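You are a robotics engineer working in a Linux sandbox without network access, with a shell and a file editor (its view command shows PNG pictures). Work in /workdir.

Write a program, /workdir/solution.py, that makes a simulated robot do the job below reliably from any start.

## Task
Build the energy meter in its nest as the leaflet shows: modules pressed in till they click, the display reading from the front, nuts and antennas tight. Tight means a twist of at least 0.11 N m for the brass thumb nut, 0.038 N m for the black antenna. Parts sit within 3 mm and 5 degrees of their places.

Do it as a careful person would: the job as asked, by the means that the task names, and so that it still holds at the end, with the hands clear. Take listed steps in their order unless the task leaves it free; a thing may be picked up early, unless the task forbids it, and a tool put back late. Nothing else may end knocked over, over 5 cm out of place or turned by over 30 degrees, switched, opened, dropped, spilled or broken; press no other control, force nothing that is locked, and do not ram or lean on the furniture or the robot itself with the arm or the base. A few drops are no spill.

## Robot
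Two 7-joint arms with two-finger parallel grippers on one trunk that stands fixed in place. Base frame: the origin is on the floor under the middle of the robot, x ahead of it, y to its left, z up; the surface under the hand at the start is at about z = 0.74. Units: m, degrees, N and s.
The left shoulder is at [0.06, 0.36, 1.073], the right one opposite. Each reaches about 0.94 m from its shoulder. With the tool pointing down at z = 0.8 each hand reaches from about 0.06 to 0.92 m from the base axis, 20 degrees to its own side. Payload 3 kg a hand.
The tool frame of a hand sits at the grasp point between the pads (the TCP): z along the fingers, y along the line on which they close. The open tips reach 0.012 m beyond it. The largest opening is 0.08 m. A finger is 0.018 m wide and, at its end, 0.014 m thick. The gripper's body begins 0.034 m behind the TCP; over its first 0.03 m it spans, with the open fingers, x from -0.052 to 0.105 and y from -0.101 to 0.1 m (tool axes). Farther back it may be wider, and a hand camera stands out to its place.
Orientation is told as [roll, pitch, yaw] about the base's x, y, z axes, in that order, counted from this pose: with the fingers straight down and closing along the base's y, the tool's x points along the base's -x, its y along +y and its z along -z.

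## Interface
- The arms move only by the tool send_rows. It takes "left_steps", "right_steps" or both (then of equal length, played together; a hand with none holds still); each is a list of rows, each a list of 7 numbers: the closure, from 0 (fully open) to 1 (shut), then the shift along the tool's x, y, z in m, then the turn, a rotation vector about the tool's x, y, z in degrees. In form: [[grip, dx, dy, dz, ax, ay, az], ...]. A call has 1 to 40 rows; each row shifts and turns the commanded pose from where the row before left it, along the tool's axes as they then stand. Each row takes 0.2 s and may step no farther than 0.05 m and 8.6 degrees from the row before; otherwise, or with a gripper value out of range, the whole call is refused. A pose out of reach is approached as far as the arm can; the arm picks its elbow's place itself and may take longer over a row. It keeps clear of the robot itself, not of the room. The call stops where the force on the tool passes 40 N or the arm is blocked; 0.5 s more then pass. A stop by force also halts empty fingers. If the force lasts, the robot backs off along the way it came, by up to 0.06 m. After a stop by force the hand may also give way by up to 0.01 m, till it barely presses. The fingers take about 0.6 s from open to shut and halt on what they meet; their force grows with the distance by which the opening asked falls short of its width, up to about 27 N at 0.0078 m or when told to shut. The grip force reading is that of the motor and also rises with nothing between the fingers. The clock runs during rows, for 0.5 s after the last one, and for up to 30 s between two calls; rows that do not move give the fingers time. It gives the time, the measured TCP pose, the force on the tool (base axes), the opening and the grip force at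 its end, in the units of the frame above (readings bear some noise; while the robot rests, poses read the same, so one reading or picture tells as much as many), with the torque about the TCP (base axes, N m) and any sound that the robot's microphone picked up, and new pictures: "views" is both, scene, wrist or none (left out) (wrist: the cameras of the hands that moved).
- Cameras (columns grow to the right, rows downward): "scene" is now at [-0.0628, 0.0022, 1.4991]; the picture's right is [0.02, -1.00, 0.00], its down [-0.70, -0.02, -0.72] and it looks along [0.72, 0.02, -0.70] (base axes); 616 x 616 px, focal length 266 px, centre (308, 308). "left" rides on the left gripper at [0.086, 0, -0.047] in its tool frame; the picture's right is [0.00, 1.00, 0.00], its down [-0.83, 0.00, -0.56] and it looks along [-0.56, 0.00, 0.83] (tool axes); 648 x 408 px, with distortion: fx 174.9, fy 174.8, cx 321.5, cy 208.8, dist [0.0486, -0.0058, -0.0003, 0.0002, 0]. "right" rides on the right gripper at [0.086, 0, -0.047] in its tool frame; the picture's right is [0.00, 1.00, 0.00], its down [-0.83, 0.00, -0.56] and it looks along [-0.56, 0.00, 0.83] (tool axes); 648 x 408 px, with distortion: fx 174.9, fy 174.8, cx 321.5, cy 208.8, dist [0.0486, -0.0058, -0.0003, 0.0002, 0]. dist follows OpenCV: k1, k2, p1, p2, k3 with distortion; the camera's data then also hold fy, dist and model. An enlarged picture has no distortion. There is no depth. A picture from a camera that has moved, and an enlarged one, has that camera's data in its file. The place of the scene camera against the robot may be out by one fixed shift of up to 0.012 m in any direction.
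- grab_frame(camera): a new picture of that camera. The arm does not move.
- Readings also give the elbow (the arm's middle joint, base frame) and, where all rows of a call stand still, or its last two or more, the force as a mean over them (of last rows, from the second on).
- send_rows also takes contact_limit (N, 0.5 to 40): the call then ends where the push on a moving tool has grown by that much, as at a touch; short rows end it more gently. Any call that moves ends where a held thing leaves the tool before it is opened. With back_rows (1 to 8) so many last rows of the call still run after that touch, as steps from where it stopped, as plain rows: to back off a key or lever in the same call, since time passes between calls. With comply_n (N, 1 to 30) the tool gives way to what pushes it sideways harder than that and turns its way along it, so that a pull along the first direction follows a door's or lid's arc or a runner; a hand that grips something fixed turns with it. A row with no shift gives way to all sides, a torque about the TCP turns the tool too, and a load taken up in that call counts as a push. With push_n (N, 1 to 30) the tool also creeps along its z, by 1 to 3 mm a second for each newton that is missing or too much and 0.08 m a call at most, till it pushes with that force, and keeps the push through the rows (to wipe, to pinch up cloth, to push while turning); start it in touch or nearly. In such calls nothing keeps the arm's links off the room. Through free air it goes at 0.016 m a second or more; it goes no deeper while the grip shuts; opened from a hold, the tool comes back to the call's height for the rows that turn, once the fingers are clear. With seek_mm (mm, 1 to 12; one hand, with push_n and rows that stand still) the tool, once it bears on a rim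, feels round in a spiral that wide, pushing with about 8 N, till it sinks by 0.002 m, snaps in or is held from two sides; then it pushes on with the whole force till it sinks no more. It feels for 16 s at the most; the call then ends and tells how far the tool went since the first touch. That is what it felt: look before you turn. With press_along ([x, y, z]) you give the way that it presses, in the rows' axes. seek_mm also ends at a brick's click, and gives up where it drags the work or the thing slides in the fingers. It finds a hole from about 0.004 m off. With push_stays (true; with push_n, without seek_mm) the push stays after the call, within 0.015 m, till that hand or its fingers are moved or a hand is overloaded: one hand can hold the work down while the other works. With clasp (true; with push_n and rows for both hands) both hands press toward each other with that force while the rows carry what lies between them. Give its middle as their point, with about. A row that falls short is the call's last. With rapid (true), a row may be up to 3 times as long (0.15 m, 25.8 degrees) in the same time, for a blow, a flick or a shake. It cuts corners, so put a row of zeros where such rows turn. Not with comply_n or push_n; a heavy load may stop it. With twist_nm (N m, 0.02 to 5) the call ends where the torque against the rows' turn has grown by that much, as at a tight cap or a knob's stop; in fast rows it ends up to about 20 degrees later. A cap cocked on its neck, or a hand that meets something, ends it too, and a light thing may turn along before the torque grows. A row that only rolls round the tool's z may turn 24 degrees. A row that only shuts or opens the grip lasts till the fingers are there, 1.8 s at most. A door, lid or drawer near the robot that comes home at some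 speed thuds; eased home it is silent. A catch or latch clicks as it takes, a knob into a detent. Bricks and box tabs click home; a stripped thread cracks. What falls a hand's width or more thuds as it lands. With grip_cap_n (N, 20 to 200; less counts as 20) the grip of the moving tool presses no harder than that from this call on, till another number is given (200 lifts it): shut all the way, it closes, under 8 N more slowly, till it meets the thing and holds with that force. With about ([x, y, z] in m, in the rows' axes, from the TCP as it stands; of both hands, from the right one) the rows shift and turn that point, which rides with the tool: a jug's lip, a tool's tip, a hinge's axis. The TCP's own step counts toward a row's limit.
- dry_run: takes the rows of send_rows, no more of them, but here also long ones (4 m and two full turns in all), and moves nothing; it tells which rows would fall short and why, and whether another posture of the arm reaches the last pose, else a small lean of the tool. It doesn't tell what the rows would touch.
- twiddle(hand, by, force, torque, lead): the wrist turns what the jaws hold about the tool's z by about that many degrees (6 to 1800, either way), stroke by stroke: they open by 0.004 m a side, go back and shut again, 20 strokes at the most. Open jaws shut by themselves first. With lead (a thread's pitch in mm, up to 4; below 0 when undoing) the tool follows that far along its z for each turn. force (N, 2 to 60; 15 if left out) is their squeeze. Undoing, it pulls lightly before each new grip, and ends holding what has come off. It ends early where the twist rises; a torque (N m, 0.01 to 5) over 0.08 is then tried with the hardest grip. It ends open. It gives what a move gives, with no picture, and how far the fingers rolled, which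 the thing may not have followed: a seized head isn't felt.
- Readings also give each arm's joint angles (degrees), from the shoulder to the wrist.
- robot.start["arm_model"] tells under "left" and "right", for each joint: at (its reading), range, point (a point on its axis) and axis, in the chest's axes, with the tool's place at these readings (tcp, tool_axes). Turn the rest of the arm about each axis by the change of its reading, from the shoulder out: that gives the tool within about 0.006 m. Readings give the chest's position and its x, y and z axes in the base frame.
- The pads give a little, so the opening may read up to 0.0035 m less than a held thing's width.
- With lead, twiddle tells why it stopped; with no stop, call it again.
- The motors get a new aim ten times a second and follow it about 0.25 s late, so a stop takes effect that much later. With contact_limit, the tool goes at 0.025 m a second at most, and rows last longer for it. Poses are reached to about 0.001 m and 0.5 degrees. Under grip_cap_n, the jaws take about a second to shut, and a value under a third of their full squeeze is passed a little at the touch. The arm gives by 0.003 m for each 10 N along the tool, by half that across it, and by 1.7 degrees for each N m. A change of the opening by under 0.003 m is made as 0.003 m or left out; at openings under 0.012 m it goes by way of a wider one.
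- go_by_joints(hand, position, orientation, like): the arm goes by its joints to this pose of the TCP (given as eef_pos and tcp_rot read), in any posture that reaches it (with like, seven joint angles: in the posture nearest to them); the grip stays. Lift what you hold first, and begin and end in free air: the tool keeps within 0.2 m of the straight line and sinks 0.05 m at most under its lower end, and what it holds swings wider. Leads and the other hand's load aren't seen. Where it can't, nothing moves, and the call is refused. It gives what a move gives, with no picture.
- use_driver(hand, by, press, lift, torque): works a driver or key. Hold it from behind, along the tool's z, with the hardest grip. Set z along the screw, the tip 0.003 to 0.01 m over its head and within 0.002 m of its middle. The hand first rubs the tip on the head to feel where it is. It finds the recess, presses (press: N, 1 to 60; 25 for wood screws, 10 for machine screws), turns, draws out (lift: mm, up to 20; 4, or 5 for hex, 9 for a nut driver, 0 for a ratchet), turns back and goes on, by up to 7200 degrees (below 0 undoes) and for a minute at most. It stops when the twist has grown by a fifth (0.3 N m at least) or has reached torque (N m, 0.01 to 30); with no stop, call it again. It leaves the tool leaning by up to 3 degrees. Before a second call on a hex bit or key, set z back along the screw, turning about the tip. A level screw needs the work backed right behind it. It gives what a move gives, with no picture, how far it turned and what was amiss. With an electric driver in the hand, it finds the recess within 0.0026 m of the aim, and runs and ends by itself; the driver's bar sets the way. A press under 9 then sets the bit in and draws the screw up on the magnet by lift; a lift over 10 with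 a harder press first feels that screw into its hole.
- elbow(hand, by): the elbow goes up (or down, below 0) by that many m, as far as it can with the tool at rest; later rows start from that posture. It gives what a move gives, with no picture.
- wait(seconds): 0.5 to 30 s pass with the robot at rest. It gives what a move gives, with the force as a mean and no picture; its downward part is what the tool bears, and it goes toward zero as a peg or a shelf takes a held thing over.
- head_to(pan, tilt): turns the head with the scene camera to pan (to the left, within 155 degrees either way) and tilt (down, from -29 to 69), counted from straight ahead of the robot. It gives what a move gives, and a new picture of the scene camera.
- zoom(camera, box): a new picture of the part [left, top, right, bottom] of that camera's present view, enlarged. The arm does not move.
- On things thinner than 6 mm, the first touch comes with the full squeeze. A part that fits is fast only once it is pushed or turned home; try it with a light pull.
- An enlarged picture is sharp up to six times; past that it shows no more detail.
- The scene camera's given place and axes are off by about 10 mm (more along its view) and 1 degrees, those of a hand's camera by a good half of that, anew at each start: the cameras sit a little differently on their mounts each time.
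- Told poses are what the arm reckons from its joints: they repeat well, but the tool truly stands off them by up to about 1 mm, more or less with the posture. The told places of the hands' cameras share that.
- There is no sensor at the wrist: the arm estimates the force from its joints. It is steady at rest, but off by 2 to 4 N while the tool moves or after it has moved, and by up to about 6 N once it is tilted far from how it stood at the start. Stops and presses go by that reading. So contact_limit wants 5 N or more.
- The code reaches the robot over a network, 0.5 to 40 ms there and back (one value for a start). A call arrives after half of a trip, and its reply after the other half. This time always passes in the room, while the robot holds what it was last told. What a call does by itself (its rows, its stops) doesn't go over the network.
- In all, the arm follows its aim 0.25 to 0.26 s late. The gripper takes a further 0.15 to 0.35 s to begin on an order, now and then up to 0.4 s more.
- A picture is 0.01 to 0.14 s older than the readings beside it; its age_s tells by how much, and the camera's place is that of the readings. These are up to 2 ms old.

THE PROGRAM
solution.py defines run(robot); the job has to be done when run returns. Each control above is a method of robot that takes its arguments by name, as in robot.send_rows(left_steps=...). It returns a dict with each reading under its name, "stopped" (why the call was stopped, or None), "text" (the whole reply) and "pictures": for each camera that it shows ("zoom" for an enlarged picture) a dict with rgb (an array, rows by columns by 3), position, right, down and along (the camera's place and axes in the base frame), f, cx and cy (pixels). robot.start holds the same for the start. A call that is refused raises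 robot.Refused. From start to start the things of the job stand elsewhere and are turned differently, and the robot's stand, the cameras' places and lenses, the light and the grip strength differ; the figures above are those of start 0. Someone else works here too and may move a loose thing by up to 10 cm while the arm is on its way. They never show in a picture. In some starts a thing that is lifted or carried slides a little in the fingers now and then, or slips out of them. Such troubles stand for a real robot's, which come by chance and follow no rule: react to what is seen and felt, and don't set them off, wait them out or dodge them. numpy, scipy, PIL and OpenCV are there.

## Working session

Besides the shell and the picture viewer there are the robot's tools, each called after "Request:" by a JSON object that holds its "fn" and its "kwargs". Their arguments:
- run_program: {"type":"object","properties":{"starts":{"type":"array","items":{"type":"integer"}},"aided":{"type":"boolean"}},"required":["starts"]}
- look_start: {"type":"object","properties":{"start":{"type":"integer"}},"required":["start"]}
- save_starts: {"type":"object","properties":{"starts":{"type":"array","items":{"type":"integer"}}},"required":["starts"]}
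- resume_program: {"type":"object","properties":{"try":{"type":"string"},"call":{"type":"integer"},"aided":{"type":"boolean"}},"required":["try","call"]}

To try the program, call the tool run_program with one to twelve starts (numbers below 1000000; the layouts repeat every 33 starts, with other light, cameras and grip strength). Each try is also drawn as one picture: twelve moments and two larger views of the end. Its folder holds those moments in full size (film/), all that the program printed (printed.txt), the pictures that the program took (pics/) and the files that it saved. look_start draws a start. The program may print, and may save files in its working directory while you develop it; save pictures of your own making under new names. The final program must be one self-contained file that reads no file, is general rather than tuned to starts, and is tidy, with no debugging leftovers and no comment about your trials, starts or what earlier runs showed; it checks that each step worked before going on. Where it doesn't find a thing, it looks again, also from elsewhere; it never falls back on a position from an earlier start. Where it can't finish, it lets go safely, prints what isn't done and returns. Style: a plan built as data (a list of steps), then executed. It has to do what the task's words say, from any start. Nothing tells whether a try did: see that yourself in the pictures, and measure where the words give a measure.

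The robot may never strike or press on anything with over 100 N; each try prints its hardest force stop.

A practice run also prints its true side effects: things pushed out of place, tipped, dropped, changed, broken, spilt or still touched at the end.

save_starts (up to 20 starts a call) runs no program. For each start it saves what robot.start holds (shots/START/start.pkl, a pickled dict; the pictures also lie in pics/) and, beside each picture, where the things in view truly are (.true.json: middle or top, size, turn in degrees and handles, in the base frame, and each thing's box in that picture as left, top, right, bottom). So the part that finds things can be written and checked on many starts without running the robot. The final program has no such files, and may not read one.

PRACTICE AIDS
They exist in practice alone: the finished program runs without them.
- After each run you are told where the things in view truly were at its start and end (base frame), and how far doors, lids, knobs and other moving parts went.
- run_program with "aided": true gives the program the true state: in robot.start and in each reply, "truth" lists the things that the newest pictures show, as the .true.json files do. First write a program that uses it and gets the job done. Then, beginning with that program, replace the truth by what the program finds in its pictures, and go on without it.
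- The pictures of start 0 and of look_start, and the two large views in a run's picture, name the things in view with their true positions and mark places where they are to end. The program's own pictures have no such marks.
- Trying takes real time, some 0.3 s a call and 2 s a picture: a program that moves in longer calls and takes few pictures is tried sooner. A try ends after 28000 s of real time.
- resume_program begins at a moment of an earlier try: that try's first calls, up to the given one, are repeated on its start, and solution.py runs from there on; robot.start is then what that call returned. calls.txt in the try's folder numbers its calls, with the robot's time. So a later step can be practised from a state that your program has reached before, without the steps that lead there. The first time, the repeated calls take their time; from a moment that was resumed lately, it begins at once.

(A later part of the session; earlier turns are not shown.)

```bash
cd /workdir/dev; cat src/80*
```

```text
# ---------------------------------------------------------------- the job

@dataclass
class Step:
    """What is done with a part: its place in the nest's frame, how far above that it first meets the meter, and its thread."""
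    action: str
    kind: Kind = None
    at: tuple = None
    entry: float = 0.0
    torque: float = 0.0
    lead: float = 0.0

    def __str__(self):
        return f"{self.action.replace('_', ' ')} {self.kind.name if self.kind else ''}".strip()


PLAN = [
    Step("take_bearings"),
    Step("survey"),
    Step("set_aside", ANTENNA),
    Step("lay", POWER, (0, 0, 6.4), 52.2),
    Step("press", SUPPLY, (-54, 0, 14.4), 4.5),
    *(Step("press", TRANSFORMER, (x, 0, 15.9), 4.5) for x in (-22, 2, 26)),
    *(Step("lay", SPACER, (*stud, 18.4), 50.6) for stud in STUDS),
    Step("lay", LOGIC, (0, 0, 32), 26.6),
    Step("press", DISPLAY, (-48, 0, 38.5), 4.5),
    Step("press", RADIO, (22, 0, 38.2), 4.5),
    Step("lay", COVER, (-15, 0, 50), 25),
    *(Step("screw", NUT, (*stud, 56.5), 7, 0.11, 0.8) for stud in STUDS),
    *(Step("screw", ANTENNA, (*post, 73), 6.5, 0.038, 0.7) for post in POSTS),
]
STAGES = spots((-205, -265), np.arange(-240, 241, 60), 0)
ASIDE = spots((-160, -200), np.outer((-1, 1), np.arange(260, 461, 40)).ravel(), 0)
HOVER = 40.0
TRIES = 7


class Job(Workplace):
    """Carries out the steps of the plan."""

    def stages(self, part, places=STAGES):
        """Which of these places are free, those that are near and have room round them first."""
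        places, others = apply(self.bench, places), self.obstacles(part)[2:]
        room = [clearance(np.array([[shift(*place) @ box(half, half, (2, 40))] for place in places]), others)
                for half in (part.kind.radius + 25, 75, 105)]
        cost = np.linalg.norm(places - part.pose[:3, 3], axis=1) - 4 * (np.maximum(room[1], 0) + np.maximum(room[2], 0))
        return [places[i] for i in np.argsort(cost) if room[0][i] > 0]

    def choose(self, kind):
        """The loose part of a kind that stands most in the way."""
        if self.missing(kind):
            self.search(kind)
        parts = [part for part in self.loose if part.kind is kind]
        if not parts:
            raise Trouble(f"no {kind.name} is to be seen")
        return min(parts, key=lambda part: np.linalg.norm(part.pose[:3, 3] - self.nest[:3, 3]))

    def fetch(self, part, target, fitting):
        """Take a part so that it can be put at the target, if need be by setting it down and taking it anew."""
        for _ in range(9):
            self.inspect(part)
            stages, obstacles = self.stages(part)[:6], self.obstacles(part)
            move = plan_move(self.arms, part.kind, part.pose, target, fitting, stages, obstacles)
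            if move.cost == np.inf:
                move = plan_rough_move(self.arms, part.kind, part.pose, stages[:2], obstacles)
            if self.reach_for(part, move):
                self.take(part, move)
                if move.last:
                    return
                self.set_down(move.goal)
        raise Trouble(f"the {part.kind.name} does not come to lie right")

    def reach_for(self, part, move):
        """Bring the open fingers over a part; whether it lies the way round that the move was planned for."""
        arm, guise = move.arm, part.belief.argmax()
        arm.opening = min(move.width + 2 * ROOM, FULL_GAP)
        self.travel(arm, raised(part.pose @ move.grasp, HOVER))
        arm.settle()
        self.look_again(arm, part)
        return part.belief.argmax() == guise

    def take(self, part, move):
        arm, tool = move.arm, part.pose @ move.grasp
        arm.go(raised(tool, HOVER - 3))
        if arm.feel(tool, 9):
            if arm.pose[2, 3] - tool[2, 3] > 2:
                raise Trouble(f"the fingers met something on the way to the {part.kind.name}")
            arm.go(raised(arm.pose, 0.8))
        arm.settle()
        move.grasp = inv(part.pose) @ arm.pose
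        arm.grip(0, rows=3)
        self.held, self.move = part, move
        if not self.holds():
            raise Trouble(f"the fingers missed the {part.kind.name}")
        arm.go(raised(arm.aim, 25), step=10)
        if not move.rough and not -4 < arm.gap - move.width < 1.5:
            move.rough = True
            raise Trouble(f"the {part.kind.name} sits askew in the fingers")

    def holds(self):
        return self.move.arm.gap > 3

    def check_hold(self):
        """Find how the held part sits in the fingers; the picture that shows it."""
        arm, part = self.move.arm, self.held
        if not self.holds():
            raise Trouble(f"the {part.kind.name} has slipped from the fingers")
        view = self.picture(arm, corners(arm.pose @ inv(self.move.grasp) @ box(*(np.abs(part.kind.hull).max(0) + 7))))
        fit = held_pose(part.look, view, view.tool @ inv(self.move.grasp))
        if fit.share < 0.25:
            self.move.rough = True
            raise Trouble(f"the {part.kind.name} sits askew in the fingers")
        self.move.grasp = inv(fit.pose) @ view.tool
        return view

    def release(self):
        arm, part = self.move.arm, self.held
        part.pose = arm.pose @ inv(self.move.grasp)
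        self.held = None
        arm.grip(min(max(self.move.width, arm.gap) + 2 * ROOM, FULL_GAP), rows=3)
        arm.go(raised(arm.aim, 25), step=10)

    def set_down(self, goal):
        move = self.move
        self.travel(move.arm, raised(goal @ move.grasp, 20))
        move.arm.settle()
        if not move.rough:
            self.check_hold()
        move.arm.feel(raised(goal @ move.grasp, -3 if move.rough else -0.8), 6, step=2)
        if not self.holds():
            raise Trouble(f"the {self.held.kind.name} has slipped from the fingers")
        self.release()

    def put_back(self):
        """Lay the held part on a stage, the way up that it lay when it was taken."""
        part, move = self.held, self.move
        goals = np.array([resting(part.kind, spin @ squared(part.kind, part.pose), floor) @ inv(squared(part.kind, part.pose)) @ part.pose
                          for floor in self.stages(part) for spin in SPINS[::2]])
        costs = hand_costs([move.arm], goals @ move.grasp, np.full(len(goals), move.width + 2 * ROOM), self.obstacles())[0]
        self.set_down(goals[np.argmin(costs + np.arange(len(goals)) / 120)])

    def set_aside(self, step):
        """Stand the antennas well away from everything else, for near the nest they block the hands."""
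        while np.linalg.norm((part := self.choose(step.kind)).pose[:3, 3] - self.nest[:3, 3]) < 190:
            place = min(self.stages(part, ASIDE), key=lambda place: max(
                min(arm.strain(tool_pose(place + 70 * UP)[None])[0] for arm in self.arms), 0.8, 1 - abs(place[1]) / 1200))
            self.fetch(part, resting(step.kind, np.eye(4), place), True)
            self.set_down(self.move.goal)

    def approaches(self, step):
        """Fetch a part and, a few times over, hold it just above its place; each time, the tool's pose at which it is home."""
        base = Part(NEST, self.nest)
        if step.action == "press" or step.kind is ANTENNA:
            base = [part for part in self.fitted if part.kind in (POWER, LOGIC)][-1]
        self.fetch(self.choose(step.kind), self.nest @ shift(*step.at), True)
        for _ in range(3):
            home = self.align(step, base)
            yield home
            self.move.arm.go(raised(home, step.entry + 5), step=10)
        raise Trouble(f"the {step.kind.name} does not go into its place")

    def align(self, step, base):
        """Bring the held part over its place on the base, by pictures of both; the tool's pose at which it is home."""
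        move, arm, pose, views = self.move, self.move.arm, base.pose, []
        place, whole = inv(base.pose) @ move.goal, box(97, 34, (0, 57 * (base.kind is NEST)))

        def noted(view):
            view.screen = np.concatenate([view.screen, view.tool @ inv(move.grasp) @ step.kind.solid])
            return view

        if step.kind.flat:
            self.travel(arm, shift(*self.bench[:3, :3] @ (-110, 0, step.entry + 20)) @ move.goal @ move.grasp)
            arm.settle()
            self.check_hold()
            views.append(noted(self.picture(arm, corners(pose @ whole))))
        for _ in range(3):
            self.travel(arm, raised(pose @ place @ move.grasp, step.entry + 6))
            arm.settle()
            seen = [noted(self.check_hold())] + (views or [noted(self.picture(arm, corners(pose @ whole)))])
            pose = fit_pose(seen, seen_edges(base.kind.edges), base.pose, [1.5, 1.5, 1, 0.1, 0.1, 0.5], (2.5, 1.5, 1, 0.6, 0.4)).pose
            home = pose @ place @ move.grasp
            if angle(home[:3, 2], -UP) > 4 or step.kind.round and np.linalg.norm((home - pose @ place)[:2, 3]) > 2:
                raise Trouble(f"the {step.kind.name} has turned in the fingers")
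            if apart(arm.pose, raised(home, step.entry + 6))[0] < 3:
                break
        arm.go(raised(home, step.entry + 4))
        arm.settle()
        return home

    def count_in(self, part):
        """Count a part as fitted if the hand's camera shows it in its place."""
        arm = self.move.arm
        arm.settle()
        fit = refine(part.look, self.close_up(arm, part), part.pose)
        if fit.share < SEEN / 2:
            raise Trouble(f"the {part.kind.name} is not seen in its place")
        part.pose = self.move.goal
        self.loose.remove(part)
        self.fitted.append(part)

    def lay(self, step):
        """Lower a part over the studs till it rests on what is under it."""
        for attempt, home in enumerate(self.approaches(step)):
            arm, part = self.move.arm, self.held
            stuck = arm.feel(raised(home, step.entry - 5), 10, step=1.5) or arm.feel(raised(home, -1), 10)
            if stuck and attempt and self.holds() and arm.pose[2, 3] - home[2, 3] > 2.5:
                arm.push(10, seek_mm=3)
            arm.settle()
            if not self.holds():
                raise Trouble(f"the {step.kind.name} has slipped from the fingers")
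            if arm.pose[2, 3] - home[2, 3] < 2.5:
                self.release()
                return self.count_in(part)

    def press(self, step):
        """Press a module into its socket till it clicks: in the fingers, and failing that with their tips."""
        for home in self.approaches(step):
            arm, part = self.move.arm, self.held
            arm.clicked = False
            arm.feel(home, 7, step=1)
            arm.push(28, seek_mm=3)
            if arm.clicked or arm.pose[2, 3] - home[2, 3] < 2:
                self.release()
                if not arm.clicked:
                    self.press_top(arm, part)
                return self.count_in(part)

    def press_top(self, arm, part):
        top = raised(part.pose, part.kind.hull[:, 2].max() + TIP)[:3, 3]
        touching = tool_pose(top, tool_angles(arm.aim)[0])
        arm.opening = 2
        arm.go(raised(touching, 8), step=4)
        arm.feel(raised(touching, -3), 7, step=1.5)
        arm.push(32)
        arm.go(raised(arm.aim, 25), step=10)
        if not arm.clicked:
            raise Trouble(f"the {part.kind.name} does not click")

    def screw(self, step):
        """Set a nut or an antenna on its thread and turn it till it is tight."""
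        home = next(self.approaches(step))
        arm, part = self.move.arm, self.held
        arm.feel(home, 5, step=1)
        arm.push(8, seek_mm=2)
        if not self.holds():
            raise Trouble(f"the {step.kind.name} has slipped from the fingers")
        start, rolled, self.held = arm.pose[:3, 3], 0, None
        part.pose = home @ inv(self.move.grasp)
        for _ in range(7):
            turned, tight = arm.twist(900, 1.4 * step.torque, step.lead)
            rolled += turned
            if tight and turned < 100:
                arm.go(raised(arm.aim, 25), step=10)
                return self.count_in(part)
            height = max(start[2] - step.lead * rolled / 360, home[2, 3])
            arm.go(tool_pose((*start[:2], height), tool_angles(arm.aim)[0]))
        raise Trouble(f"the {step.kind.name} does not get tight")

    def recover(self):
        """Lift the hands clear, and lay down what is still held."""
        for arm in self.arms:
            if not arm.parked:
                arm.settle()
                if self.held and arm is self.move.arm and not self.holds():
                    self.lose(self.held, arm.pose[:3, 3])
                arm.go(raised(arm.aim, np.clip(TABLE_HEIGHT + 120 - arm.aim[2, 3], 5, 60)), step=15)
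        if self.held:
            self.put_back()

    def carry_out(self, step):
        """Do a step, and after trouble try it again; whether it got done."""
        self.doubts, action = 0, getattr(self, step.action)
        for attempt in range(TRIES):
            try:
                if attempt:
                    self.recover()
                action(*[step] * bool(step.kind))
                return True
            except Exception as trouble:
                print(f"{step}: {trouble}")
        return False

    def withdraw(self):
        """Leave the work with empty hands."""
        for attempt in range(3):
            try:
                if attempt or self.held:
                    self.recover()
                return self.park()
            except Exception as trouble:
                print(f"withdraw: {trouble}")


def run(robot):
    job = Job(robot)
    undone = list(itertools.dropwhile(job.carry_out, PLAN))
    job.withdraw()
    print("Not done: " + ", ".join(map(str, undone)) if undone else "The meter is built.")
```

```bash
cd /workdir/dev; cat src/20* src/50*
```

```text
# ---------------------------------------------------------------- edges of shapes
# Edges are arrays of samples; each row holds a point and the edge's direction there.

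def line(a, b, count=10, margin=0.1):
    a, b = np.asarray(a, float), np.asarray(b, float)
    out = np.empty((count, 6))
    out[:, :3] = a + (b - a) * (margin + (1 - 2 * margin) * np.arange(count)[:, None] / (count - 1))
    out[:, 3:] = unit(b - a)
    return out


def arc(centre, radius, count=16, middle=0.0, half=np.pi):
    a = middle + half * ((np.arange(count) + 0.5) * 2 / count - 1)
    cos, sin, zero = np.cos(a), np.sin(a), 0 * a
    return np.array([radius * cos, radius * sin, zero, -sin, cos, zero]).T + [*centre, 0, 0, 0]


def rim(centre, radius, eye, near, count=10, half=1.3):
    """The part of a level circle that lies toward the eye, or away from it."""
    toward = np.arctan2(eye[1] - centre[1], eye[0] - centre[0])
    return arc(centre, radius, count, toward + (0 if near else np.pi), half)


def flanks(centre, radius, low, high, eye, count=8):
    """The two outlines of an upright cylinder."""
    toward = np.arctan2(eye[1] - centre[1], eye[0] - centre[0])
    distance = np.hypot(eye[0] - centre[0], eye[1] - centre[1])
    if distance < 2 * radius:
        return np.empty((0, 6))
    feet = [(centre[0] + radius * np.cos(a), centre[1] + radius * np.sin(a))
            for a in toward + np.arccos(radius / distance) * np.array([-1, 1])]
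    return np.vstack([line((*foot, low), (*foot, high), count) for foot in feet])


def oblong(centre, half_x, half_y, count=10, margin=0.12):
    ends = np.asarray(centre, float) + np.array([[-1, -1, 0], [1, -1, 0], [1, 1, 0], [-1, 1, 0]]) * [half_x, half_y, 0]
    return np.vstack([line(ends[i - 1], ends[i], count, margin) for i in range(4)])


def walls(centre, half, low, high, eye, inside=False, count=8):
    """The outline of four upright walls, seen from outside them or through their opening."""
    out = []
    for axis, side in itertools.product((0, 1), (-1, 1)):
        facing = side * (eye[axis] - centre[axis]) > half[axis]
        middle = np.array([*centre, high if facing == inside else low], float)
        middle[axis] += side * half[axis]
        along = np.eye(3)[1 - axis] * half[1 - axis]
        out.append(line(middle - along, middle + along, count, 0.22))
    return np.vstack(out)


def block(centre, half, eye, rounding=0.5, count=8):
    """The outline of a block with rounded edges, and more sparsely the edges within that outline."""
    out, eye, half = [np.empty((0, 6))], eye - centre, np.asarray(half, float)
    for k, s, t in itertools.product(range(3), (-1, 1), (-1, 1)):
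        i, j = (k + 1) % 3, (k + 2) % 3
        u, v = s * eye[i] - half[i], t * eye[j] - half[j]
        if max(u, v) > 0:
            inner = min(u, v) > 0
            outward = unit(np.array([1.0, 1.0]) if inner else np.abs([v, u]))
            ends = np.zeros((2, 3))
            ends[:, [i, j]] = (half[[i, j]] - rounding * (1 - outward)) * [s, t]
            ends[:, k] = -half[k], half[k]
            out.append(line(*(ends + centre), count // 2 if inner else count, 0.16))
    return np.vstack(out)


def bevelled(half, eye, bevel=0.65, rounding=1.2):
    """The edges of a block about the origin whose upright edges are rounded and whose top and bottom are bevelled."""
    half, out = np.asarray(half, float), []
    for i, side, end in itertools.product((0, 1), (-1, 1), (-1, 1)):
        u, v = side * eye[i] - half[i], end * eye[2] - half[2]
        for (across, up), facing in (((bevel, 0), v), ((0, bevel), u)):
            if max(facing, u + v) > 0:
                middle = np.eye(3)[i] * side * (half[i] - across) + UP * end * (half[2] - up)
                along = np.eye(3)[1 - i] * half[1 - i]
                out.append(line(middle - along, middle + along, 4 if min(facing, u + v) > 0 else 8, 0.2))
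    for signs in spots((-1, 1), (-1, 1), 0):
        u, v, _ = signs * eye - half
        if u * v < 0:
            foot = signs * (half - rounding * (1 - unit(np.abs([v, u, 0]))))
            out.append(line(foot - UP * half[2], foot + UP * half[2], 8, 0.16))
    return np.vstack(out)


def tube(radius, bore, half, eye, rounding=0.3):
    """The edges of an upright tube about the origin."""
    out = [flanks((0, 0), radius, -half, half, eye)]
    for side in (-1, 1):
        end = (0, 0, side * (half - rounding / 2))
        if side * eye[2] > half + 0.2 * np.hypot(*eye[:2]):
            out += [arc(end, radius - rounding / 2, 20), arc((0, 0, side * half), bore, 14)]
        elif np.hypot(*eye[:2]) > 2 * radius:
            out.append(rim(end, radius - rounding / 2, eye, near=True))
    return np.vstack(out)


def placed(pose, edges):
    return np.hstack([apply(pose, edges[:, :3]), edges[:, 3:] @ pose[:3, :3].T])


# ---------------------------------------------------------------- pictures

DIRECTIONS = 8


@dataclass
class View:
    """A picture with its camera's pose, the solid that may hide things in it, and the tool's pose for a hand's camera."""
    rgb: np.ndarray
    pose: np.ndarray
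    f: float
    centre: np.ndarray
    screen: np.ndarray = field(default_factory=lambda: np.empty((0, 4, 4)))
    tool: np.ndarray = None

    @property
    def eye(self):
        return self.pose[:3, 3]

    @cached_property
    def tones(self):
        return cv2.GaussianBlur(np.sqrt(self.rgb * 255), (0, 0), 0.8)

    @cached_property
    def edge_maps(self):
        """For each direction, how clearly an edge runs across it at each pixel or right beside it, from 0 to 1."""
        dx, dy = (cv2.Sobel(self.tones, -1, *order, scale=1 / 8) for order in ((1, 0), (0, 1)))
        xx, xy, yy = (dx * dx).sum(2), (dx * dy).sum(2), (dy * dy).sum(2)
        energy = xx + yy + 1e-6
        strength = energy / (energy + 0.02 + 4 * np.median(energy))
        return np.array([cv2.GaussianBlur(strength * ((np.cos(a) ** 2 * xx + np.sin(2 * a) * xy + np.sin(a) ** 2 * yy) / energy) ** 4,
                                          (0, 0), 0.5) for a in np.arange(DIRECTIONS) * np.pi / DIRECTIONS], np.float32)

    def pixels(self, points):
        q = (np.asarray(points, float) - self.eye) @ self.pose[:3, :3]
        return self.centre + self.f * q[..., :2] / np.maximum(q[..., 2:], 1.0)

    def rays(self, pixels):
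        flat = (np.asarray(pixels, float) - self.centre) / self.f
        return np.concatenate([flat, np.ones_like(flat[..., :1])], -1) @ self.pose[:3, :3].T

    def at_height(self, pixels, z):
        rays = self.rays(pixels)
        return self.eye + rays * ((z - self.eye[2]) / np.minimum(rays[..., 2], -1e-3))[..., None]

    def shows(self, points):
        pixels = self.pixels(points)
        inside = np.all((pixels >= 3) & (pixels < np.array(self.rgb.shape[1::-1]) - 4), axis=-1)
        return inside & ~hidden(points, self.eye, self.screen)

    def scale(self, point):
        """Pixels for each millimetre at a point."""
        return self.f / max((point - self.eye) @ self.pose[:3, 2], 20.0)

    def aimed_at(self, point, half, grain):
        """The picture as a camera in the same place would take it of the point: half mm round it, grain mm to a pixel."""
        along = unit(point - self.eye)
        right = unit(np.cross(self.pose[:3, 1], along))
        pose = self.pose.copy()
        pose[:3, :3] = np.array([right, np.cross(along, right), along]).T
        size = int(half / grain)
        out = View(None, pose, np.linalg.norm(point - self.eye) / grain, np.full(2, float(size)), self.screen, self.tool)
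        grid = np.stack(np.meshgrid(*2 * [np.arange(2 * size + 1)]), -1)
        shrink = self.scale(point) * grain
        rgb = cv2.GaussianBlur(self.rgb, (0, 0), 0.4 * shrink) if shrink > 2 else self.rgb
        out.rgb = sample(rgb, self.pixels(self.eye + 100 * out.rays(grid)))
        return out


def sample(image, pixels):
    grid = np.asarray(pixels, np.float32)
    count = grid.size // 2
    rows = np.resize(grid, (count // 256 + 1, 256, 2))
    values = cv2.remap(image, rows, None, cv2.INTER_LINEAR, borderMode=cv2.BORDER_REPLICATE)
    return values.reshape(rows.size // 2, -1)[:count].reshape(grid.shape[:-1] + image.shape[2:])


def edge_normals(view, edges):
    pixels = view.pixels(edges[:, :3])
    along = unit(view.pixels(edges[:, :3] + 0.01 * edges[:, 3:]) - pixels)
    return pixels, along[:, ::-1] * [1, -1]


def direction_bins(normals):
    return np.rint(np.arctan2(normals[:, 1], normals[:, 0]) * DIRECTIONS / np.pi).astype(int) % DIRECTIONS


def edge_support(view, candidates, blur=3.0):
    """For each set of edges, how strongly the blurred picture's edges run along it."""
    tones = cv2.GaussianBlur(view.tones, (0, 0), blur)
    pixels, normals = edge_normals(view, candidates.reshape(-1, 6))
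    slope = np.linalg.norm(sample(tones, pixels + blur * normals) - sample(tones, pixels - blur * normals), axis=1)
    return np.minimum(slope, 3.0).reshape(candidates.shape[:2]).sum(1)


def find_edges(tones, pixels, normals, reach):
    """How far along its normal each sample finds an edge in the picture, and whether it does."""
    steps = np.arange(-np.ceil(reach) - 1, np.ceil(reach) + 1.01, 0.5)
    across = pixels[:, None] + steps[None, :, None] * normals[:, None]
    beside = normals[:, None, ::-1] * [-1.5, 1.5]
    profile = sum(sample(tones, across + k * beside) for k in (-1, 0, 1)) / 3
    slope = np.linalg.norm(profile[:, 2:] - profile[:, :-2], axis=2)
    steps = steps[2:-2]
    peak = (slope[:, 1:-1] >= slope[:, 2:]) & (slope[:, 1:-1] > slope[:, :-2])
    score = peak * np.minimum(slope[:, 1:-1], 1.0 + 0.3 * slope[:, 1:-1]) * np.exp(-(steps / reach) ** 2)
    best, row = score.argmax(1), np.arange(len(score))
    a, b, c = (slope[row, best + k] for k in range(3))
    return steps[best] + 0.25 * (a - c) / np.minimum(a - 2 * b + c, -1e-6), score.max(1) > 0.1


@dataclass
class Fit:
    """A pose, and the share of its edges that the pictures bear out."""
    pose: np.ndarray
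    share: float


def fit_pose(views, edges_in, prior, spread, reaches, axes=np.eye(4), start=None):
    """Fit a thing's pose so that its edges lie on the edges in the pictures.

    edges_in(view, pose) gives the edges in the thing's own frame. spread says how far the pose may be from
    the prior, in mm and degrees along the axes; reaches says how far, in mm, each round looks for the edges.
    """
    spread, pose, frame = np.asarray(spread, float), prior if start is None else start, axes[:3, :3]
    for reach in reaches:
        rows, looked = [], 0
        for view in views:
            edges = placed(pose, edges_in(view, pose))
            window = float(np.clip(reach * view.scale(edges[:, :3].mean(0)), 1.5, 30))
            edges = edges[view.shows(edges[:, :3])]
            points, (pixels, normals) = edges[:, :3], edge_normals(view, edges)
            offsets, found = find_edges(view.tones, pixels, normals, window)
            push = np.stack([((view.pixels(points + 1e-3 * e) - pixels) * normals).sum(1) / 1e-3 for e in np.eye(3)], 1)
            twist = np.radians(np.cross(points - pose[:3, 3], push))
            rows.append(np.c_[push @ frame, twist @ frame, offsets, np.full(len(points), window)][found])
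            looked += len(points)
        slope, miss, window = np.split(np.vstack(rows), [6, 7], axis=1)
        miss, window, step = miss[:, 0], window[:, 0], np.zeros(6)
        off = np.r_[(pose[:3, 3] - prior[:3, 3]) @ frame, rotvec(pose @ inv(prior)) @ frame]
        for narrowing in np.geomspace(0.6, 0.25, 6):
            width = narrowing * window
            weight = 1 / (1 + ((miss - slope @ step) / width) ** 2) ** 2 / np.maximum(1.0, width) ** 2 / 4
            normal = slope.T @ (slope * weight[:, None]) + np.diag(spread ** -2)
            step = np.linalg.solve(normal, slope.T @ (weight * miss) - off / spread ** 2)
        pose = nudged(pose, step, axes)
    return Fit(pose, np.sum(np.abs(miss - slope @ step) < 0.6 * window) / max(looked, 16))


# ---------------------------------------------------------------- finding things in pictures

def seen_edges(edges):
    """The edges of a shape as fit_pose asks for them."""
    return lambda view, pose: edges(apply(inv(pose), view.eye))


def resting(kind, attitude, floor):
    """The pose of a part that is turned so and touches the floor under its origin."""
    pose = attitude.copy()
    pose[:3, 3] = floor - UP * (kind.hull @ attitude[2, :3]).min()
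    return pose


def squared(kind, pose):
    """The pose of a lying round part, spun about its axis so that its y is level; any other pose as it is."""
    if not kind.round or abs(pose[2, 2]) > 0.95:
        return pose
    return pose @ turn("z", np.degrees(np.arctan2(pose[2, 1], pose[2, 0])))


class Matcher:
    """Slides a part's outline and colours over a picture, up to reach mm from a place."""

    def __init__(self, kind, view, centre, reach):
        self.kind, self.grain = kind, max(0.6, kind.radius / 36)
        self.step = np.degrees(2.5 * self.grain / kind.radius)
        self.patch = view.aimed_at(centre, reach + 1.3 * kind.radius + 6, self.grain)
        self.slack = int(reach / self.grain)
        self.hsv = cv2.cvtColor(self.patch.rgb, cv2.COLOR_RGB2HSV)
        self.tints = [test(self.hsv) for test, _ in kind.colours]

    @cached_property
    def windows(self):
        layers = np.concatenate([self.patch.edge_maps, self.tints], dtype=np.float32)
        return np.lib.stride_tricks.sliding_window_view(layers, 2 * (2 * self.slack + 1,), (1, 2))

    def gather(self, layer, pixels):
        column, row = np.clip(np.rint(pixels).astype(int) - self.slack, 0, self.windows.shape[1] - 1).T
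        return self.windows[layer, row, column].mean(0)

    def match(self, pose, shown=None):
        """The best place for a part that is turned so and lies that high."""
        patch = self.patch
        edges = placed(pose, self.kind.edges(apply(inv(pose), patch.eye)))
        pixels, normals = edge_normals(patch, edges if shown is None else edges[shown(edges[:, :3])])
        score = self.gather(direction_bins(normals), pixels)
        tint = [self.gather(DIRECTIONS + i, patch.pixels(apply(pose, points))) for i, (_, points) in enumerate(self.kind.colours)]
        score = score * (0.15 + 0.85 * tint[0]) * (0.5 + 0.5 * np.mean(tint, axis=0))
        row, column = np.unravel_index(score.argmax(), score.shape)
        found = pose.copy()
        found[:3, 3] = patch.at_height(patch.pixels(pose[:3, 3]) + [column - self.slack, row - self.slack], pose[2, 3])
        return Fit(found, float(score.max()))

    def level(self, floor):
        """The best match for each way in which the part can rest on a level floor."""
        kind, out = self.kind, []
        for rest in kind.rests:
            period = 1 if kind.round and rest[2, 2] > 0.9 else 360 if kind.round or kind.flat else 180
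            poses = [resting(kind, turn("z", yaw) @ rest, floor) for yaw in np.arange(0, period, 1.5 * self.step)]
            for pose in poses:
                pose[:3, 3] = self.patch.at_height(self.patch.centre, pose[2, 3])
            out.append(best(map(self.match, poses)))
        return out

    def tilted(self, fit):
        """Improve a match by tipping and lifting the part."""
        steps = np.array(list(itertools.product((0,), (0,), *4 * [(-1, 0, 1)]))) * [0, 0, 0.06 * self.kind.radius, 1.5, 1.5, 1]
        for size in (1, 1, 0.5):
            fit = best(self.match(nudged(fit.pose, size * step * np.repeat([1, self.step], 3))) for step in steps)
        return fit


def best(fits):
    return max(fits, key=lambda fit: fit.share)


def mosaic(views):
    """One picture made of several that a camera took from one place."""
    f = max(view.f for view in views)
    flat = np.vstack([(np.array([(0, 0), view.rgb.shape[1::-1]]) - view.centre) / view.f for view in views])
    width, height = (np.ptp(flat, axis=0) * f).astype(int)
    out = View(np.zeros((height, width, 3), np.float32), views[0].pose, f, -flat.min(0) * f)
    for view in views:
        scale = f / view.f
        warp = np.c_[scale * np.eye(2), out.centre - scale * view.centre]
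        cv2.warpAffine(view.rgb, warp, (width, height), out.rgb, cv2.INTER_LINEAR, cv2.BORDER_TRANSPARENT)
    return out


def blobs(view, ground):
    """Places where the picture differs from what lies round about, the plainest first."""
    middle = view.at_height(np.array(view.rgb.shape[1::-1]) / 2, ground.tops[0])
    shrink = min(0.8 / view.scale(middle), 1.0)
    small = cv2.resize(np.clip(view.tones * 14, 0, 255).astype(np.uint8), None, fx=shrink, fy=shrink, interpolation=cv2.INTER_AREA)
    odd = cv2.GaussianBlur(np.linalg.norm(small.astype(np.float32) - cv2.medianBlur(small, 41), axis=2), (0, 0), 3)
    rows, columns = np.nonzero((odd == ndimage.maximum_filter(odd, 9)) & (odd > 5))
    order = np.argsort(-odd[rows, columns])
    return ground.places(view, (np.c_[columns, rows][order] + 0.5) / shrink)


def detect(kind, view, ground, places, known):
    """The parts of a kind that the picture shows near the places, the likeliest first; known is a solid of other things."""
    found, tried = [], np.empty((0, 3))
    reach = 1.1 * kind.radius + 2 if kind is not ANTENNA else 25
    for place in places[~hidden(places, view.eye, known)]:
        if within(ground.bench @ OPEN_TABLE, place) and np.all(np.linalg.norm(tried - place, axis=1) > 0.5 * reach):
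            tried = np.vstack([tried, place])
            matcher = Matcher(kind, view, place, reach)
            if all(tint.sum() * matcher.grain ** 2 > area for tint, area in zip(matcher.tints, (0.3 * kind.radius ** 2, 12))):
                fit = best(matcher.level(ground.under(place)))
                if fit.share > 0.2:
                    middle = fit.pose[:3, 3]
                    found.append(best(Matcher(kind, view, middle, 0.2 * kind.radius + 3).level(ground.under(middle))))
    out = []
    for fit in sorted(found, key=lambda fit: -fit.share):
        if kind.flat and not out:
            fit = Matcher(kind, view, fit.pose[:3, 3], 20).tilted(fit)
        beyond = fit.pose[:3, 3] + 40 * unit(fit.pose[:3, 3] - view.eye)
        if not any(hidden(beyond[None], view.eye, other.pose @ kind.solid)[0] for other in out):
            out += [fit] * (not hidden(fit.pose[None, :3, 3], view.eye, known)[0])
    return out


def grounded(kind, pose, eye, ground):
    """The pose slid along the ray from the eye till the part touches the ground."""
    ray = pose[:3, 3] - eye
    points = apply(squared(kind, pose), 0.96 * kind.hull)
    return shift(*ray * (points[:, 2] - ground.heights(points)).min() / -ray[2]) @ pose


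def locate(kind, view, ground, place, reach):
    """The pose of a loose part that lies within reach mm of a place in a close picture."""
    first = best(Matcher(kind, view, place, reach).level(ground.under(place)))
    matcher = Matcher(kind, view, first.pose[:3, 3], 0.2 * kind.radius + 3)

    def fitted(pose, tilt):
        afloat = kind.flat or ground.under(pose[:3, 3])[2] > ground.tops[1] + 12
        for reaches in (matcher.grain * np.array([2.5, 1.5, 1]), (0.7, 0.5, 0.4)):
            if tilt and not afloat:
                pose = grounded(kind, pose, view.eye, ground)
            fit = fit_pose([view], seen_edges(kind.edges), pose, [9, 9, 9 if afloat else 0.6, tilt + 0.05, tilt + 0.05, 9], reaches)
            pose = fit.pose
        return Fit(pose, fit.share * matcher.match(pose).share * (0.75 if tilt and not kind.flat else 1))

    options = [Fit(first.pose, 0)]
    for level in ground.levels(first.pose[:3, 3], 10):
        for fit in matcher.level(np.r_[place[:2], level]):
            if fit.share > 0.4 * first.share and level in ground.levels(fit.pose[:3, 3], 5):
                starts = [(fit.pose, 0), (matcher.tilted(fit).pose, 8)]
                if kind is TRANSFORMER and abs(fit.pose[2, 0]) > 0.9:
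                    starts += [(pose @ turn("x", 90), tilt) for pose, tilt in starts]
                options += [fitted(*start) for start in starts]
    return refine(kind, view, best(options).pose) if kind.flat else best(options)


def likeliest(view, edges, pose, reach, step, yaws=0):
    """The pose shifted along its x and y by up to reach, and turned by the yaws; those that suit the picture best come first."""
    edges = edges(apply(inv(pose), view.eye))
    edges, shifts = edges[view.shows(apply(pose, edges[:, :3]))], np.arange(-reach, reach + 0.1, step)
    poses = [pose @ shift(x, y, 0) @ turn("z", yaw) for x, y, yaw in spots(shifts, shifts, yaws)]
    support = edge_support(view, np.array([placed(pose, edges) for pose in poses]), max(0.8 * step * view.scale(pose[:3, 3]), 1.5))
    return [poses[i] for i in np.argsort(-support)]


def refine(kind, view, pose):
    """The pose of a part, improved by one more picture."""
    def fitted(start, spread):
        return fit_pose([view], seen_edges(kind.edges), pose, spread, (2, 1.5, 1, 0.7, 0.5)[not kind.flat:], start=start).pose

    if kind.flat:
        starts = [pose, *likeliest(view, kind.edges, pose, 9.6, 1.2, np.arange(-3, 4))[:4]]
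        return best(Fit(found, agreement(kind, view, found)) for found in (fitted(start, [5, 5, 2, 1.5, 1.5, 3]) for start in starts))
    tilt = 0.05 if np.abs(pose[2, :3]).max() > np.cos(np.radians(0.5)) else 2
    seen = Matcher(kind, view, pose[:3, 3], 4).match(pose)
    return Fit(fitted(seen.pose, [2, 2, 1, tilt, tilt, 3]), seen.share)


def agreement(kind, view, pose):
    """How much better than by chance the picture shows the edges of a board that lies so."""
    edges = placed(pose, kind.edges(apply(inv(pose), view.eye)))
    pixels, normals = edge_normals(view, edges[view.shows(edges[:, :3])])
    columns, rows = np.rint(pixels).astype(int).T
    return 1.6 * (view.edge_maps[direction_bins(normals), rows, columns].sum() / max(len(rows), 0.4 * len(edges)) - 0.4)


def held_pose(kind, view, pose):
    """The pose of a part in the fingers: about the one given, unless it has slid down or swung about their closing line."""
    def slid(x, z, pitch):
        return view.tool @ shift(x, 0, z) @ shift(0, 0, 7) @ turn("y", pitch) @ shift(0, 0, -7) @ inv(view.tool)

    def fitted(x, z, pitch):
        fit = fit_pose([view], seen_edges(kind.edges), slid(0, z, pitch) @ pose, [0.6, 0.3, 1, 0.3, 0.7, 0.3], (1.5, 1, 0.6, 0.4),
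                       view.tool, slid(x, z, pitch) @ pose)
        distance, turned = apart(fit.pose, pose)
        return Fit(fit.pose, fit.share - 0.04 * min(distance + turned / 2, 4))

    edges = placed(pose, kind.edges(apply(inv(pose), view.eye)))
    edges = edges[view.shows(edges[:, :3])]
    pitches = np.arange(-20, 21) * np.degrees(1 / kind.radius)
    slides = spots(np.arange(-4, 4.1) if kind.flat else 0, np.arange(-3, 8, 0.7), pitches[np.abs(pitches) < 21])
    support = edge_support(view, np.array([placed(slid(*slide), edges) for slide in slides]), max(0.4 * view.scale(pose[:3, 3]), 1.5))
    return best(fitted(*slide) for slide in [(0, 0, 0), (-1.5, 0, 0), (1.5, 0, 0), *slides[np.argsort(-support)[:4]]])


def leaflet_offset(view, bench):
    """How far to the left the leaflet stands, from its white margins."""
    offsets = np.arange(-90, 91, 2.0)

    def brightness(y):
        points = apply(bench @ LEAFLET_ON_BENCH, spots(0, offsets + y, np.arange(10, 150, 10)))
        return np.median(sample(view.tones, view.pixels(points)).mean(1).reshape(len(offsets), -1), axis=1)

    return offsets[np.argmax(sum(brightness(204 * side) - brightness(212 * side) for side in (-1, 1)))]


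def mark_match(kind, view, pose):
    """How well the picture shows the mark on the top of a part that lies so, and how squarely it looks at that top."""
    top = pose @ shift(0, 0, kind.hull[:, 2].max())
    height, width = np.array(kind.mark.shape) + 20
    x, y = np.meshgrid(np.arange(width) - width / 2, height / 2 - np.arange(height))
    points = apply(top, np.stack([x, y, 0 * x], -1) * MARK_GRAIN)
    facing = unit(view.eye - top[:3, 3]) @ top[:3, 2] * view.shows(points[::8, ::8].reshape(-1, 3)).mean() ** 2
    face = cv2.GaussianBlur(sample(view.tones, view.pixels(points)).mean(2), (0, 0), 1)
    ink = cv2.GaussianBlur(np.abs(face - ndimage.median_filter(face, footprint=np.indices((33, 33)).sum(0) % 5 == 0)), (0, 0), 2)
    return cv2.matchTemplate(ink, kind.mark, cv2.TM_CCOEFF_NORMED).max(), facing
```

```bash
cd /workdir/dev; grep -n "STEP\|!!" ../runs/021_start3/log.txt | cut -c1-200; echo; ./lg 021_start3 60
```

```text
2:   0    0s STEP 0 take bearings
10:  28   53s STEP 1 survey
22:  35  219s STEP 2 set aside antenna
35:  71  339s STEP 3 lay power board
41:  78  360s !! lay power board: the power board has been moved 
68: 133  483s !! lay power board: the power board has turned in the fingers 
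84: 170  573s STEP 4 press supply module
98: 193  629s STEP 5 press transformer
117: 226  688s !! press transformer: the transformer has been moved 
158: 302  816s STEP 6 press transformer
194: 369  988s STEP 7 press transformer
209: 394 1050s STEP 8 lay spacer
227: 439 1168s STEP 9 lay spacer
246: 485 1302s STEP 10 lay spacer
258: 511 1372s STEP 11 lay spacer
272: 539 1450s STEP 12 lay logic board
285: 566 1513s STEP 13 press display
300: 591 1574s STEP 14 press radio module
314: 614 1664s STEP 15 lay cover
328: 642 1737s STEP 16 screw thumb nut
345: 675 2709s STEP 17 screw thumb nut
361: 706 3290s STEP 18 screw thumb nut
378: 736 3823s STEP 19 screw thumb nut
398: 775 4606s STEP 20 screw antenna
408: 795 4723s !! TIME

 675 2709s   count_in thumb nut 0.65 [665.7 168.3 813.7] y-15.3 t0.8 moved [-0.73  0.    0.35]
 675 2709s SNAP 17 call 675 rss 894 cpu 125
 675 2709s STEP 17 screw thumb nut
 678 2715s   locate thumb nut 0.73 [ 558.9 -118.3  754.6] y0.0 t0.0 off [-2.33 -0.54  0.28]
 678 2716s   plan 1s left [ 558.9 -118.3  765.6] [-75.  -0.   0.] > [624.7 168.7 824.3] [-60.2   0.    0. ] w 18.0 last True cost 1.2
 689 2745s   hold thumb nut 0.75 [624.8 168.9 826.3] y15.1 t0.3 moved [-0.04  0.29 -0.34] [ 0.04 -0.01 -0.  ]
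 690 2746s   fit align NEST 0.88 [645.   88.6 756.7] y-90.3 t0.0 moved [-0.37  0.03 -0.07] [ 0.   -0.   -0.12]
 692 2749s   home [624.4 168.6 824. ] [-60.3  -0.1  -0. ]
 693 2758s    . send_rows {'contact_limit': 5} [624.3 169.2 829.3] F [0.5, 1.2, 1.3] gap 16.0 stopped in row 10 (left hand): touch
 694 2833s    . send_rows {'push_n': 8, 'seek_mm': 2} [623.4 168.7 828.6] F [1.0, 0.6, 6.9] gap 16.0 the left tool went since the first touch: [-0.0009, -0.0006, -0.0009]
 696 2842s   pushed [623.1 168.7 828.7] [ 3.1  0.7 -0.4] True
 697 2942s    . twiddle {'hand': 'left', 'by': 900, 'force': 15, 'torque': 0.154, 'lead': 0.8} [623.7 168.1 828.9] F [0.9, -0.3, 0.4] gap 26.4 fingers rolled: 900.0|strokes: 6
 699 3128s    . twiddle {'hand': 'left', 'by': 900, 'force': 15, 'torque': 0.154, 'lead': 0.8} [623.7 168.6 826.7] F [3.3, 0.3, 1.5] gap 26.4 fingers rolled: 900.0|strokes: 6
 701 3255s    . twiddle {'hand': 'left', 'by': 900, 'force': 15, 'torque': 0.154, 'lead': 0.8} [623.3 168.7 824.6] F [1.9, -1.5, -0.6] gap 26.4 fingers rolled: 364.0|strokes: 5|stopped: the twist at the wrist rose to the torque asked for
 703 3286s    . twiddle {'hand': 'left', 'by': 900, 'force': 15, 'torque': 0.154, 'lead': 0.8} [623.2 168.3 823.8] F [3.0, -0.3, -1.3] gap 26.4 fingers rolled: 2.0|strokes: 2|stopped: the twist at the wrist rose to the torque asked for
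 706 3290s   count_in thumb nut 0.75 [623.3 169.2 813.9] y14.7 t0.8 moved [-1.15  0.42  0.68]
 706 3290s SNAP 18 call 706 rss 894 cpu 127
 706 3290s STEP 18 screw thumb nut
 709 3297s   locate thumb nut 0.73 [ 558.8 -170.3  754.6] y0.0 t0.0 off [-1.57 -1.12  0.32]
 709 3297s   plan 1s left [ 558.8 -170.3  765.6] [165.   0.   0.] > [666.2  38.5 824.3] [-90.2   0.    0. ] w 18.0 last True cost 1.3
 721 3330s   hold thumb nut 0.83 [666.2  38.8 826.6] y104.5 t0.4 moved [ 0.09 -0.16 -0.9 ] [ 0.   -0.35 -0.  ]
 722 3331s   fit align NEST 0.60 [644.3  89.  757.1] y-90.3 t0.0 moved [-1.03  0.35  0.29] [-0.   -0.   -0.13]
 724 3335s   home [664.9  38.8 823.9] [-90.3   0.3  -0. ]
 725 3343s    . send_rows {'contact_limit': 5} [664.8  38.9 828.9] F [1.3, -0.3, 1.4] gap 16.0 stopped in row 11 (left hand): touch
 726 3392s    . send_rows {'push_n': 8, 'seek_mm': 2} [666.2  38.4 828.6] F [0.2, -0.3, 1.6] gap 16.0 the left tool went since the first touch: [0.0013, -0.0002, -0.0001]|stopped in row 3 (left hand): it sank and bears again, or is held from two sides
 726 3392s   pushed [666.2  38.4 828.6] [ 0.2 -0.3  1.6] True
 727 3510s    . twiddle {'hand': 'left', 'by': 900, 'force': 15, 'torque': 0.154, 'lead': 0.8} [665.5  38.1 829.7] F [-0.2, -0.9, 1.3] gap 26.2 fingers rolled: 900.0|strokes: 7
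 729 3682s    . twiddle {'hand': 'left', 'by': 900, 'force': 15, 'torque': 0.154, 'lead': 0.8} [665.2  37.9 827.6] F [1.9, -0.5, 2.9] gap 26.2 fingers rolled: 900.0|strokes: 7
 731 3789s    . twiddle {'hand': 'left', 'by': 900, 'force': 15, 'torque': 0.154, 'lead': 0.8} [666.   37.8 825.3] F [0.9, -0.7, -0.3] gap 26.4 fingers rolled: 374.0|strokes: 5|stopped: the twist at the wrist rose to the torque asked for
 733 3820s    . twiddle {'hand': 'left', 'by': 900, 'force': 15, 'torque': 0.154, 'lead': 0.8} [666.3  37.9 824.2] F [1.4, -0.6, 0.6] gap 26.4 fingers rolled: 2.0|strokes: 2|stopped: the twist at the wrist rose to the torque asked for
 736 3823s   count_in thumb nut 0.80 [665.9  38.8 814.4] y104.7 t0.1 moved [ 0.87 -0.01  0.78]
 736 3823s SNAP 19 call 736 rss 894 cpu 128
 736 3823s STEP 19 screw thumb nut
 740 3833s   locate thumb nut 0.70 [ 559.5 -222.5  754.3] y0.0 t0.0 off [-1.55 -0.55 -0.05]
 740 3834s   plan 0s right [ 559.5 -222.5  763.3] [-60.   0.  -0.] > [624.2  38.7 822.3] [14.8  0.   0. ] w 18.0 last True cost 1.5
 752 3859s   hold thumb nut 0.75 [624.5  38.9 825.6] y74.8 t0.3 moved [ 0.14 -0.1   0.47] [ 0.01  0.06 -0.  ]
 753 3860s   fit align NEST 0.96 [645.4  89.  756.7] y-90.1 t0.0 moved [ 0.05  0.4  -0.11] [-0.   -0.    0.12]
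 755 3863s   home [623.5  38.8 823. ] [14.9  0.   0.1]
 756 3870s    . send_rows {'contact_limit': 5} [623.3  38.9 827.2] F [0.2, 1.1, -1.0] gap 16.4 stopped in row 13 (right hand): touch
 757 3941s    . send_rows {'push_n': 8, 'seek_mm': 2} [622.1  39.3 826.3] F [5.2, -2.7, 6.8] gap 16.0 the right tool went since the first touch: [-0.0013, 0.0002, -0.0009]
 759 3950s   pushed [621.7  39.5 826.4] [ 4.2 -1.6  1.1] True
 760 4085s    . twiddle {'hand': 'right', 'by': 900, 'force': 15, 'torque': 0.154, 'lead': 0.8} [623.2  39.  825.8] F [0.6, 1.4, 0.4] gap 26.4 fingers rolled: 900.0|strokes: 7
 762 4261s    . twiddle {'hand': 'right', 'by': 900, 'force': 15, 'torque': 0.154, 'lead': 0.8} [624.1  39.2 822.3] F [0.7, 1.2, -0.9] gap 26.4 fingers rolled: 900.0|strokes: 7
 764 4360s    . twiddle {'hand': 'right', 'by': 900, 'force': 15, 'torque': 0.154, 'lead': 0.8} [623.1  39.1 822.4] F [-0.1, 0.3, -0.6] gap 26.4 fingers rolled: 381.0|strokes: 5|stopped: the twist at the wrist rose to the torque asked for
 766 4423s    . twiddle {'hand': 'right', 'by': 900, 'force': 15, 'torque': 0.154, 'lead': 0.8} [624.   38.9 822.7] F [-0.3, 0.4, -1.0] gap 27.2 fingers rolled: 149.0|strokes: 4|stopped: the twist at the wrist rose to the torque asked for
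 768 4504s    . twiddle {'hand': 'right', 'by': 900, 'force': 15, 'torque': 0.154, 'lead': 0.8} [623.6  39.8 822.9] F [0.7, 0.4, -0.4] gap 26.4 fingers rolled: 240.0|strokes: 5|stopped: the twist at the wrist rose to the torque asked for
 770 4559s    . twiddle {'hand': 'right', 'by': 900, 'force': 15, 'torque': 0.154, 'lead': 0.8} [623.5  39.2 823.1] F [-1.3, 0.1, -0.8] gap 26.6 fingers rolled: 106.0|strokes: 3|stopped: the twist at the wrist rose to the torque asked for
 772 4602s    . twiddle {'hand': 'right', 'by': 900, 'force': 15, 'torque': 0.154, 'lead': 0.8} [622.1  39.4 823.8] F [0.2, -0.3, 0.0] gap 27.2 fingers rolled: 49.0|strokes: 2|stopped: the twist at the wrist rose to the torque asked for
 775 4606s   count_in thumb nut 0.68 [622.7  38.9 812.7] y74.9 t0.6 moved [-1.65 -0.11 -0.5 ]
 775 4606s SNAP 20 call 775 rss 894 cpu 129
 775 4606s STEP 20 screw antenna
 778 4611s   locate antenna 0.74 [ 483.7 -209.6  777.3] y-0.0 t0.0 off [-0.41  0.9  -1.97]
 778 4611s   plan 0s right [ 483.7 -209.6  809.8] [135.   0.   0.] > [663.1  10.5 861.8] [-45.2   0.    0. ] w 11.8 last True cost 1.2
 789 4641s   hold antenna 0.79 [663.7  10.5 843.5] y179.8 t1.9 moved [-0.68 -0.02 -0.46] [ 0.06 -1.39  0.  ]
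 790 4642s   fit align LOGIC 0.94 [644.6  89.  788.6] y-90.2 t0.0 moved [-0.8   0.44 -0.15] [0.   0.   0.01]
 792 4644s   home [663.   10.3 861.4] [-45.4   1.4  -0.2]
 793 4651s    . send_rows {'contact_limit': 5} [662.3  10.9 865. ] F [-0.5, 1.8, 0.0] gap 10.0 stopped in row 13 (right hand): touch
 794 4723s    . send_rows {'push_n': 8, 'seek_mm': 2} [662.   10.5 864.9] F [5.0, 5.9, 4.9] gap 9.8 the right tool went since the first touch: [-0.0004, -0.0004, -0.0001]
 794 4723s   pushed [662.   10.5 864.9] [5.  5.9 4.9] True
 795 4723s !! TIME
```

```bash
cd /workdir/dev; nproc; free -g; cat /sys/fs/cgroup/cpu.max 2>/dev/null; ps aux --sort=-%cpu | head -8; ls ../runs ../runs/021_start3 | head -60; sed -n '645,700p' ../runs/021_start3/calls.txt | cut -c1-150
```

```text
2
               total        used        free      shared  buff/cache   available
Mem:               3           0           3           0           0           3
Swap:              0           0           0
USER       PID %CPU %MEM    VSZ   RSS TTY      STAT START   TIME COMMAND
root         1  0.2  0.3  65952 13588 ?        S<Ll 15:23   0:49 /process_api --firecracker-init --addr 0.0.0.0:2024 --max-ws-buffer-size 32768 --block-local-connections --log-vsock-port 5002 --control-vsock-port 5001 --listen-vsock-port 2024 --tcp-readiness-only --auth-required
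root      5321  0.1  0.0      0     0 ?        I    21:04   0:00 [kdamond.0]
root      5329  0.0  0.0      0     0 ?        I    21:07   0:00 [kworker/1:1-virtio_vsock]
root      3224  0.0  0.0      0     0 ?        I    17:07   0:01 [kworker/1:0-cgroup_pidlist_destroy]
root      5245  0.0  0.0      0     0 ?        I    19:46   0:00 [kworker/0:1-cgroup_pidlist_destroy]
root      5320  0.0  0.0      0     0 ?        I    21:04   0:00 [kworker/0:2-virtio_vsock]
../runs:
001_start0
003_start0
004_start0
005_start0
006_start0
007_start0
008_start0
008_start8
009_start0
010_start0
010_start8
011_start0
012_start0
013_start0
014_start0
014_start13
014_start3
014_start5
015_start0
016_start0
017_start0
018_start0
019_start0
019_start1
019_start2
019_start3
019_start4
019_start6
020_start0
020_start1
020_start2
020_start3
020_start4
020_start6
021_start1
021_start2
021_start3
021_start4
021_start6
021_start7

../runs/021_start3:
calls.pkl
calls.txt
film
film.png
fits.pkl
log.txt
pics
printed.txt
solution.py
state_0.pkl
state_1.pkl
state_10.pkl
state_11.pkl
state_12.pkl
state_13.pkl
state_14.pkl
state_15.pkl
645 1103.3 s zoom
646 1107.3 s send_rows
647 1108.3 s elbow
648 1112.2 s send_rows
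649 1113.2 s wait
650 1113.2 s zoom
651 1114.0 s send_rows
652 1116.9 s send_rows
653 1118.0 s wait
654 1119.7 s send_rows
655 1121.2 s send_rows
656 1125.0 s send_rows
657 1126.0 s wait
658 1126.0 s zoom
659 1126.1 s zoom
660 1126.9 s send_rows
661 1127.9 s wait
662 1130.2 s send_rows
663 1147.3 s send_rows
664 1148.7 s send_rows
665 1149.7 s wait
666 1211.1 s twiddle
667 1211.9 s send_rows
668 1273.2 s twiddle
669 1273.9 s send_rows
670 1310.7 s twiddle
671 1311.4 s send_rows
672 1323.5 s twiddle
673 1325.0 s send_rows
674 1326.0 s wait
675 1326.1 s zoom
676 1329.5 s send_rows
677 1330.5 s wait
678 1330.5 s zoom
679 1334.2 s send_rows
680 1335.2 s wait
681 1335.2 s zoom
682 1336.0 s send_rows
683 1338.9 s send_rows
684 1340.0 s wait
685 1341.5 s send_rows
686 1343.0 s send_rows
687 1347.0 s send_rows
688 1348.0 s wait
689 1348.0 s zoom
690 1348.1 s zoom
691 1348.9 s send_rows
692 1349.9 s wait
693 1352.5 s send_rows
694 1369.6 s send_rows
695 1370.9 s send_rows
696 1371.9 s wait
697 1423.8 s twiddle
698 1424.5 s send_rows
699 1486.2 s twiddle
700 1487.0 s send_rows
```

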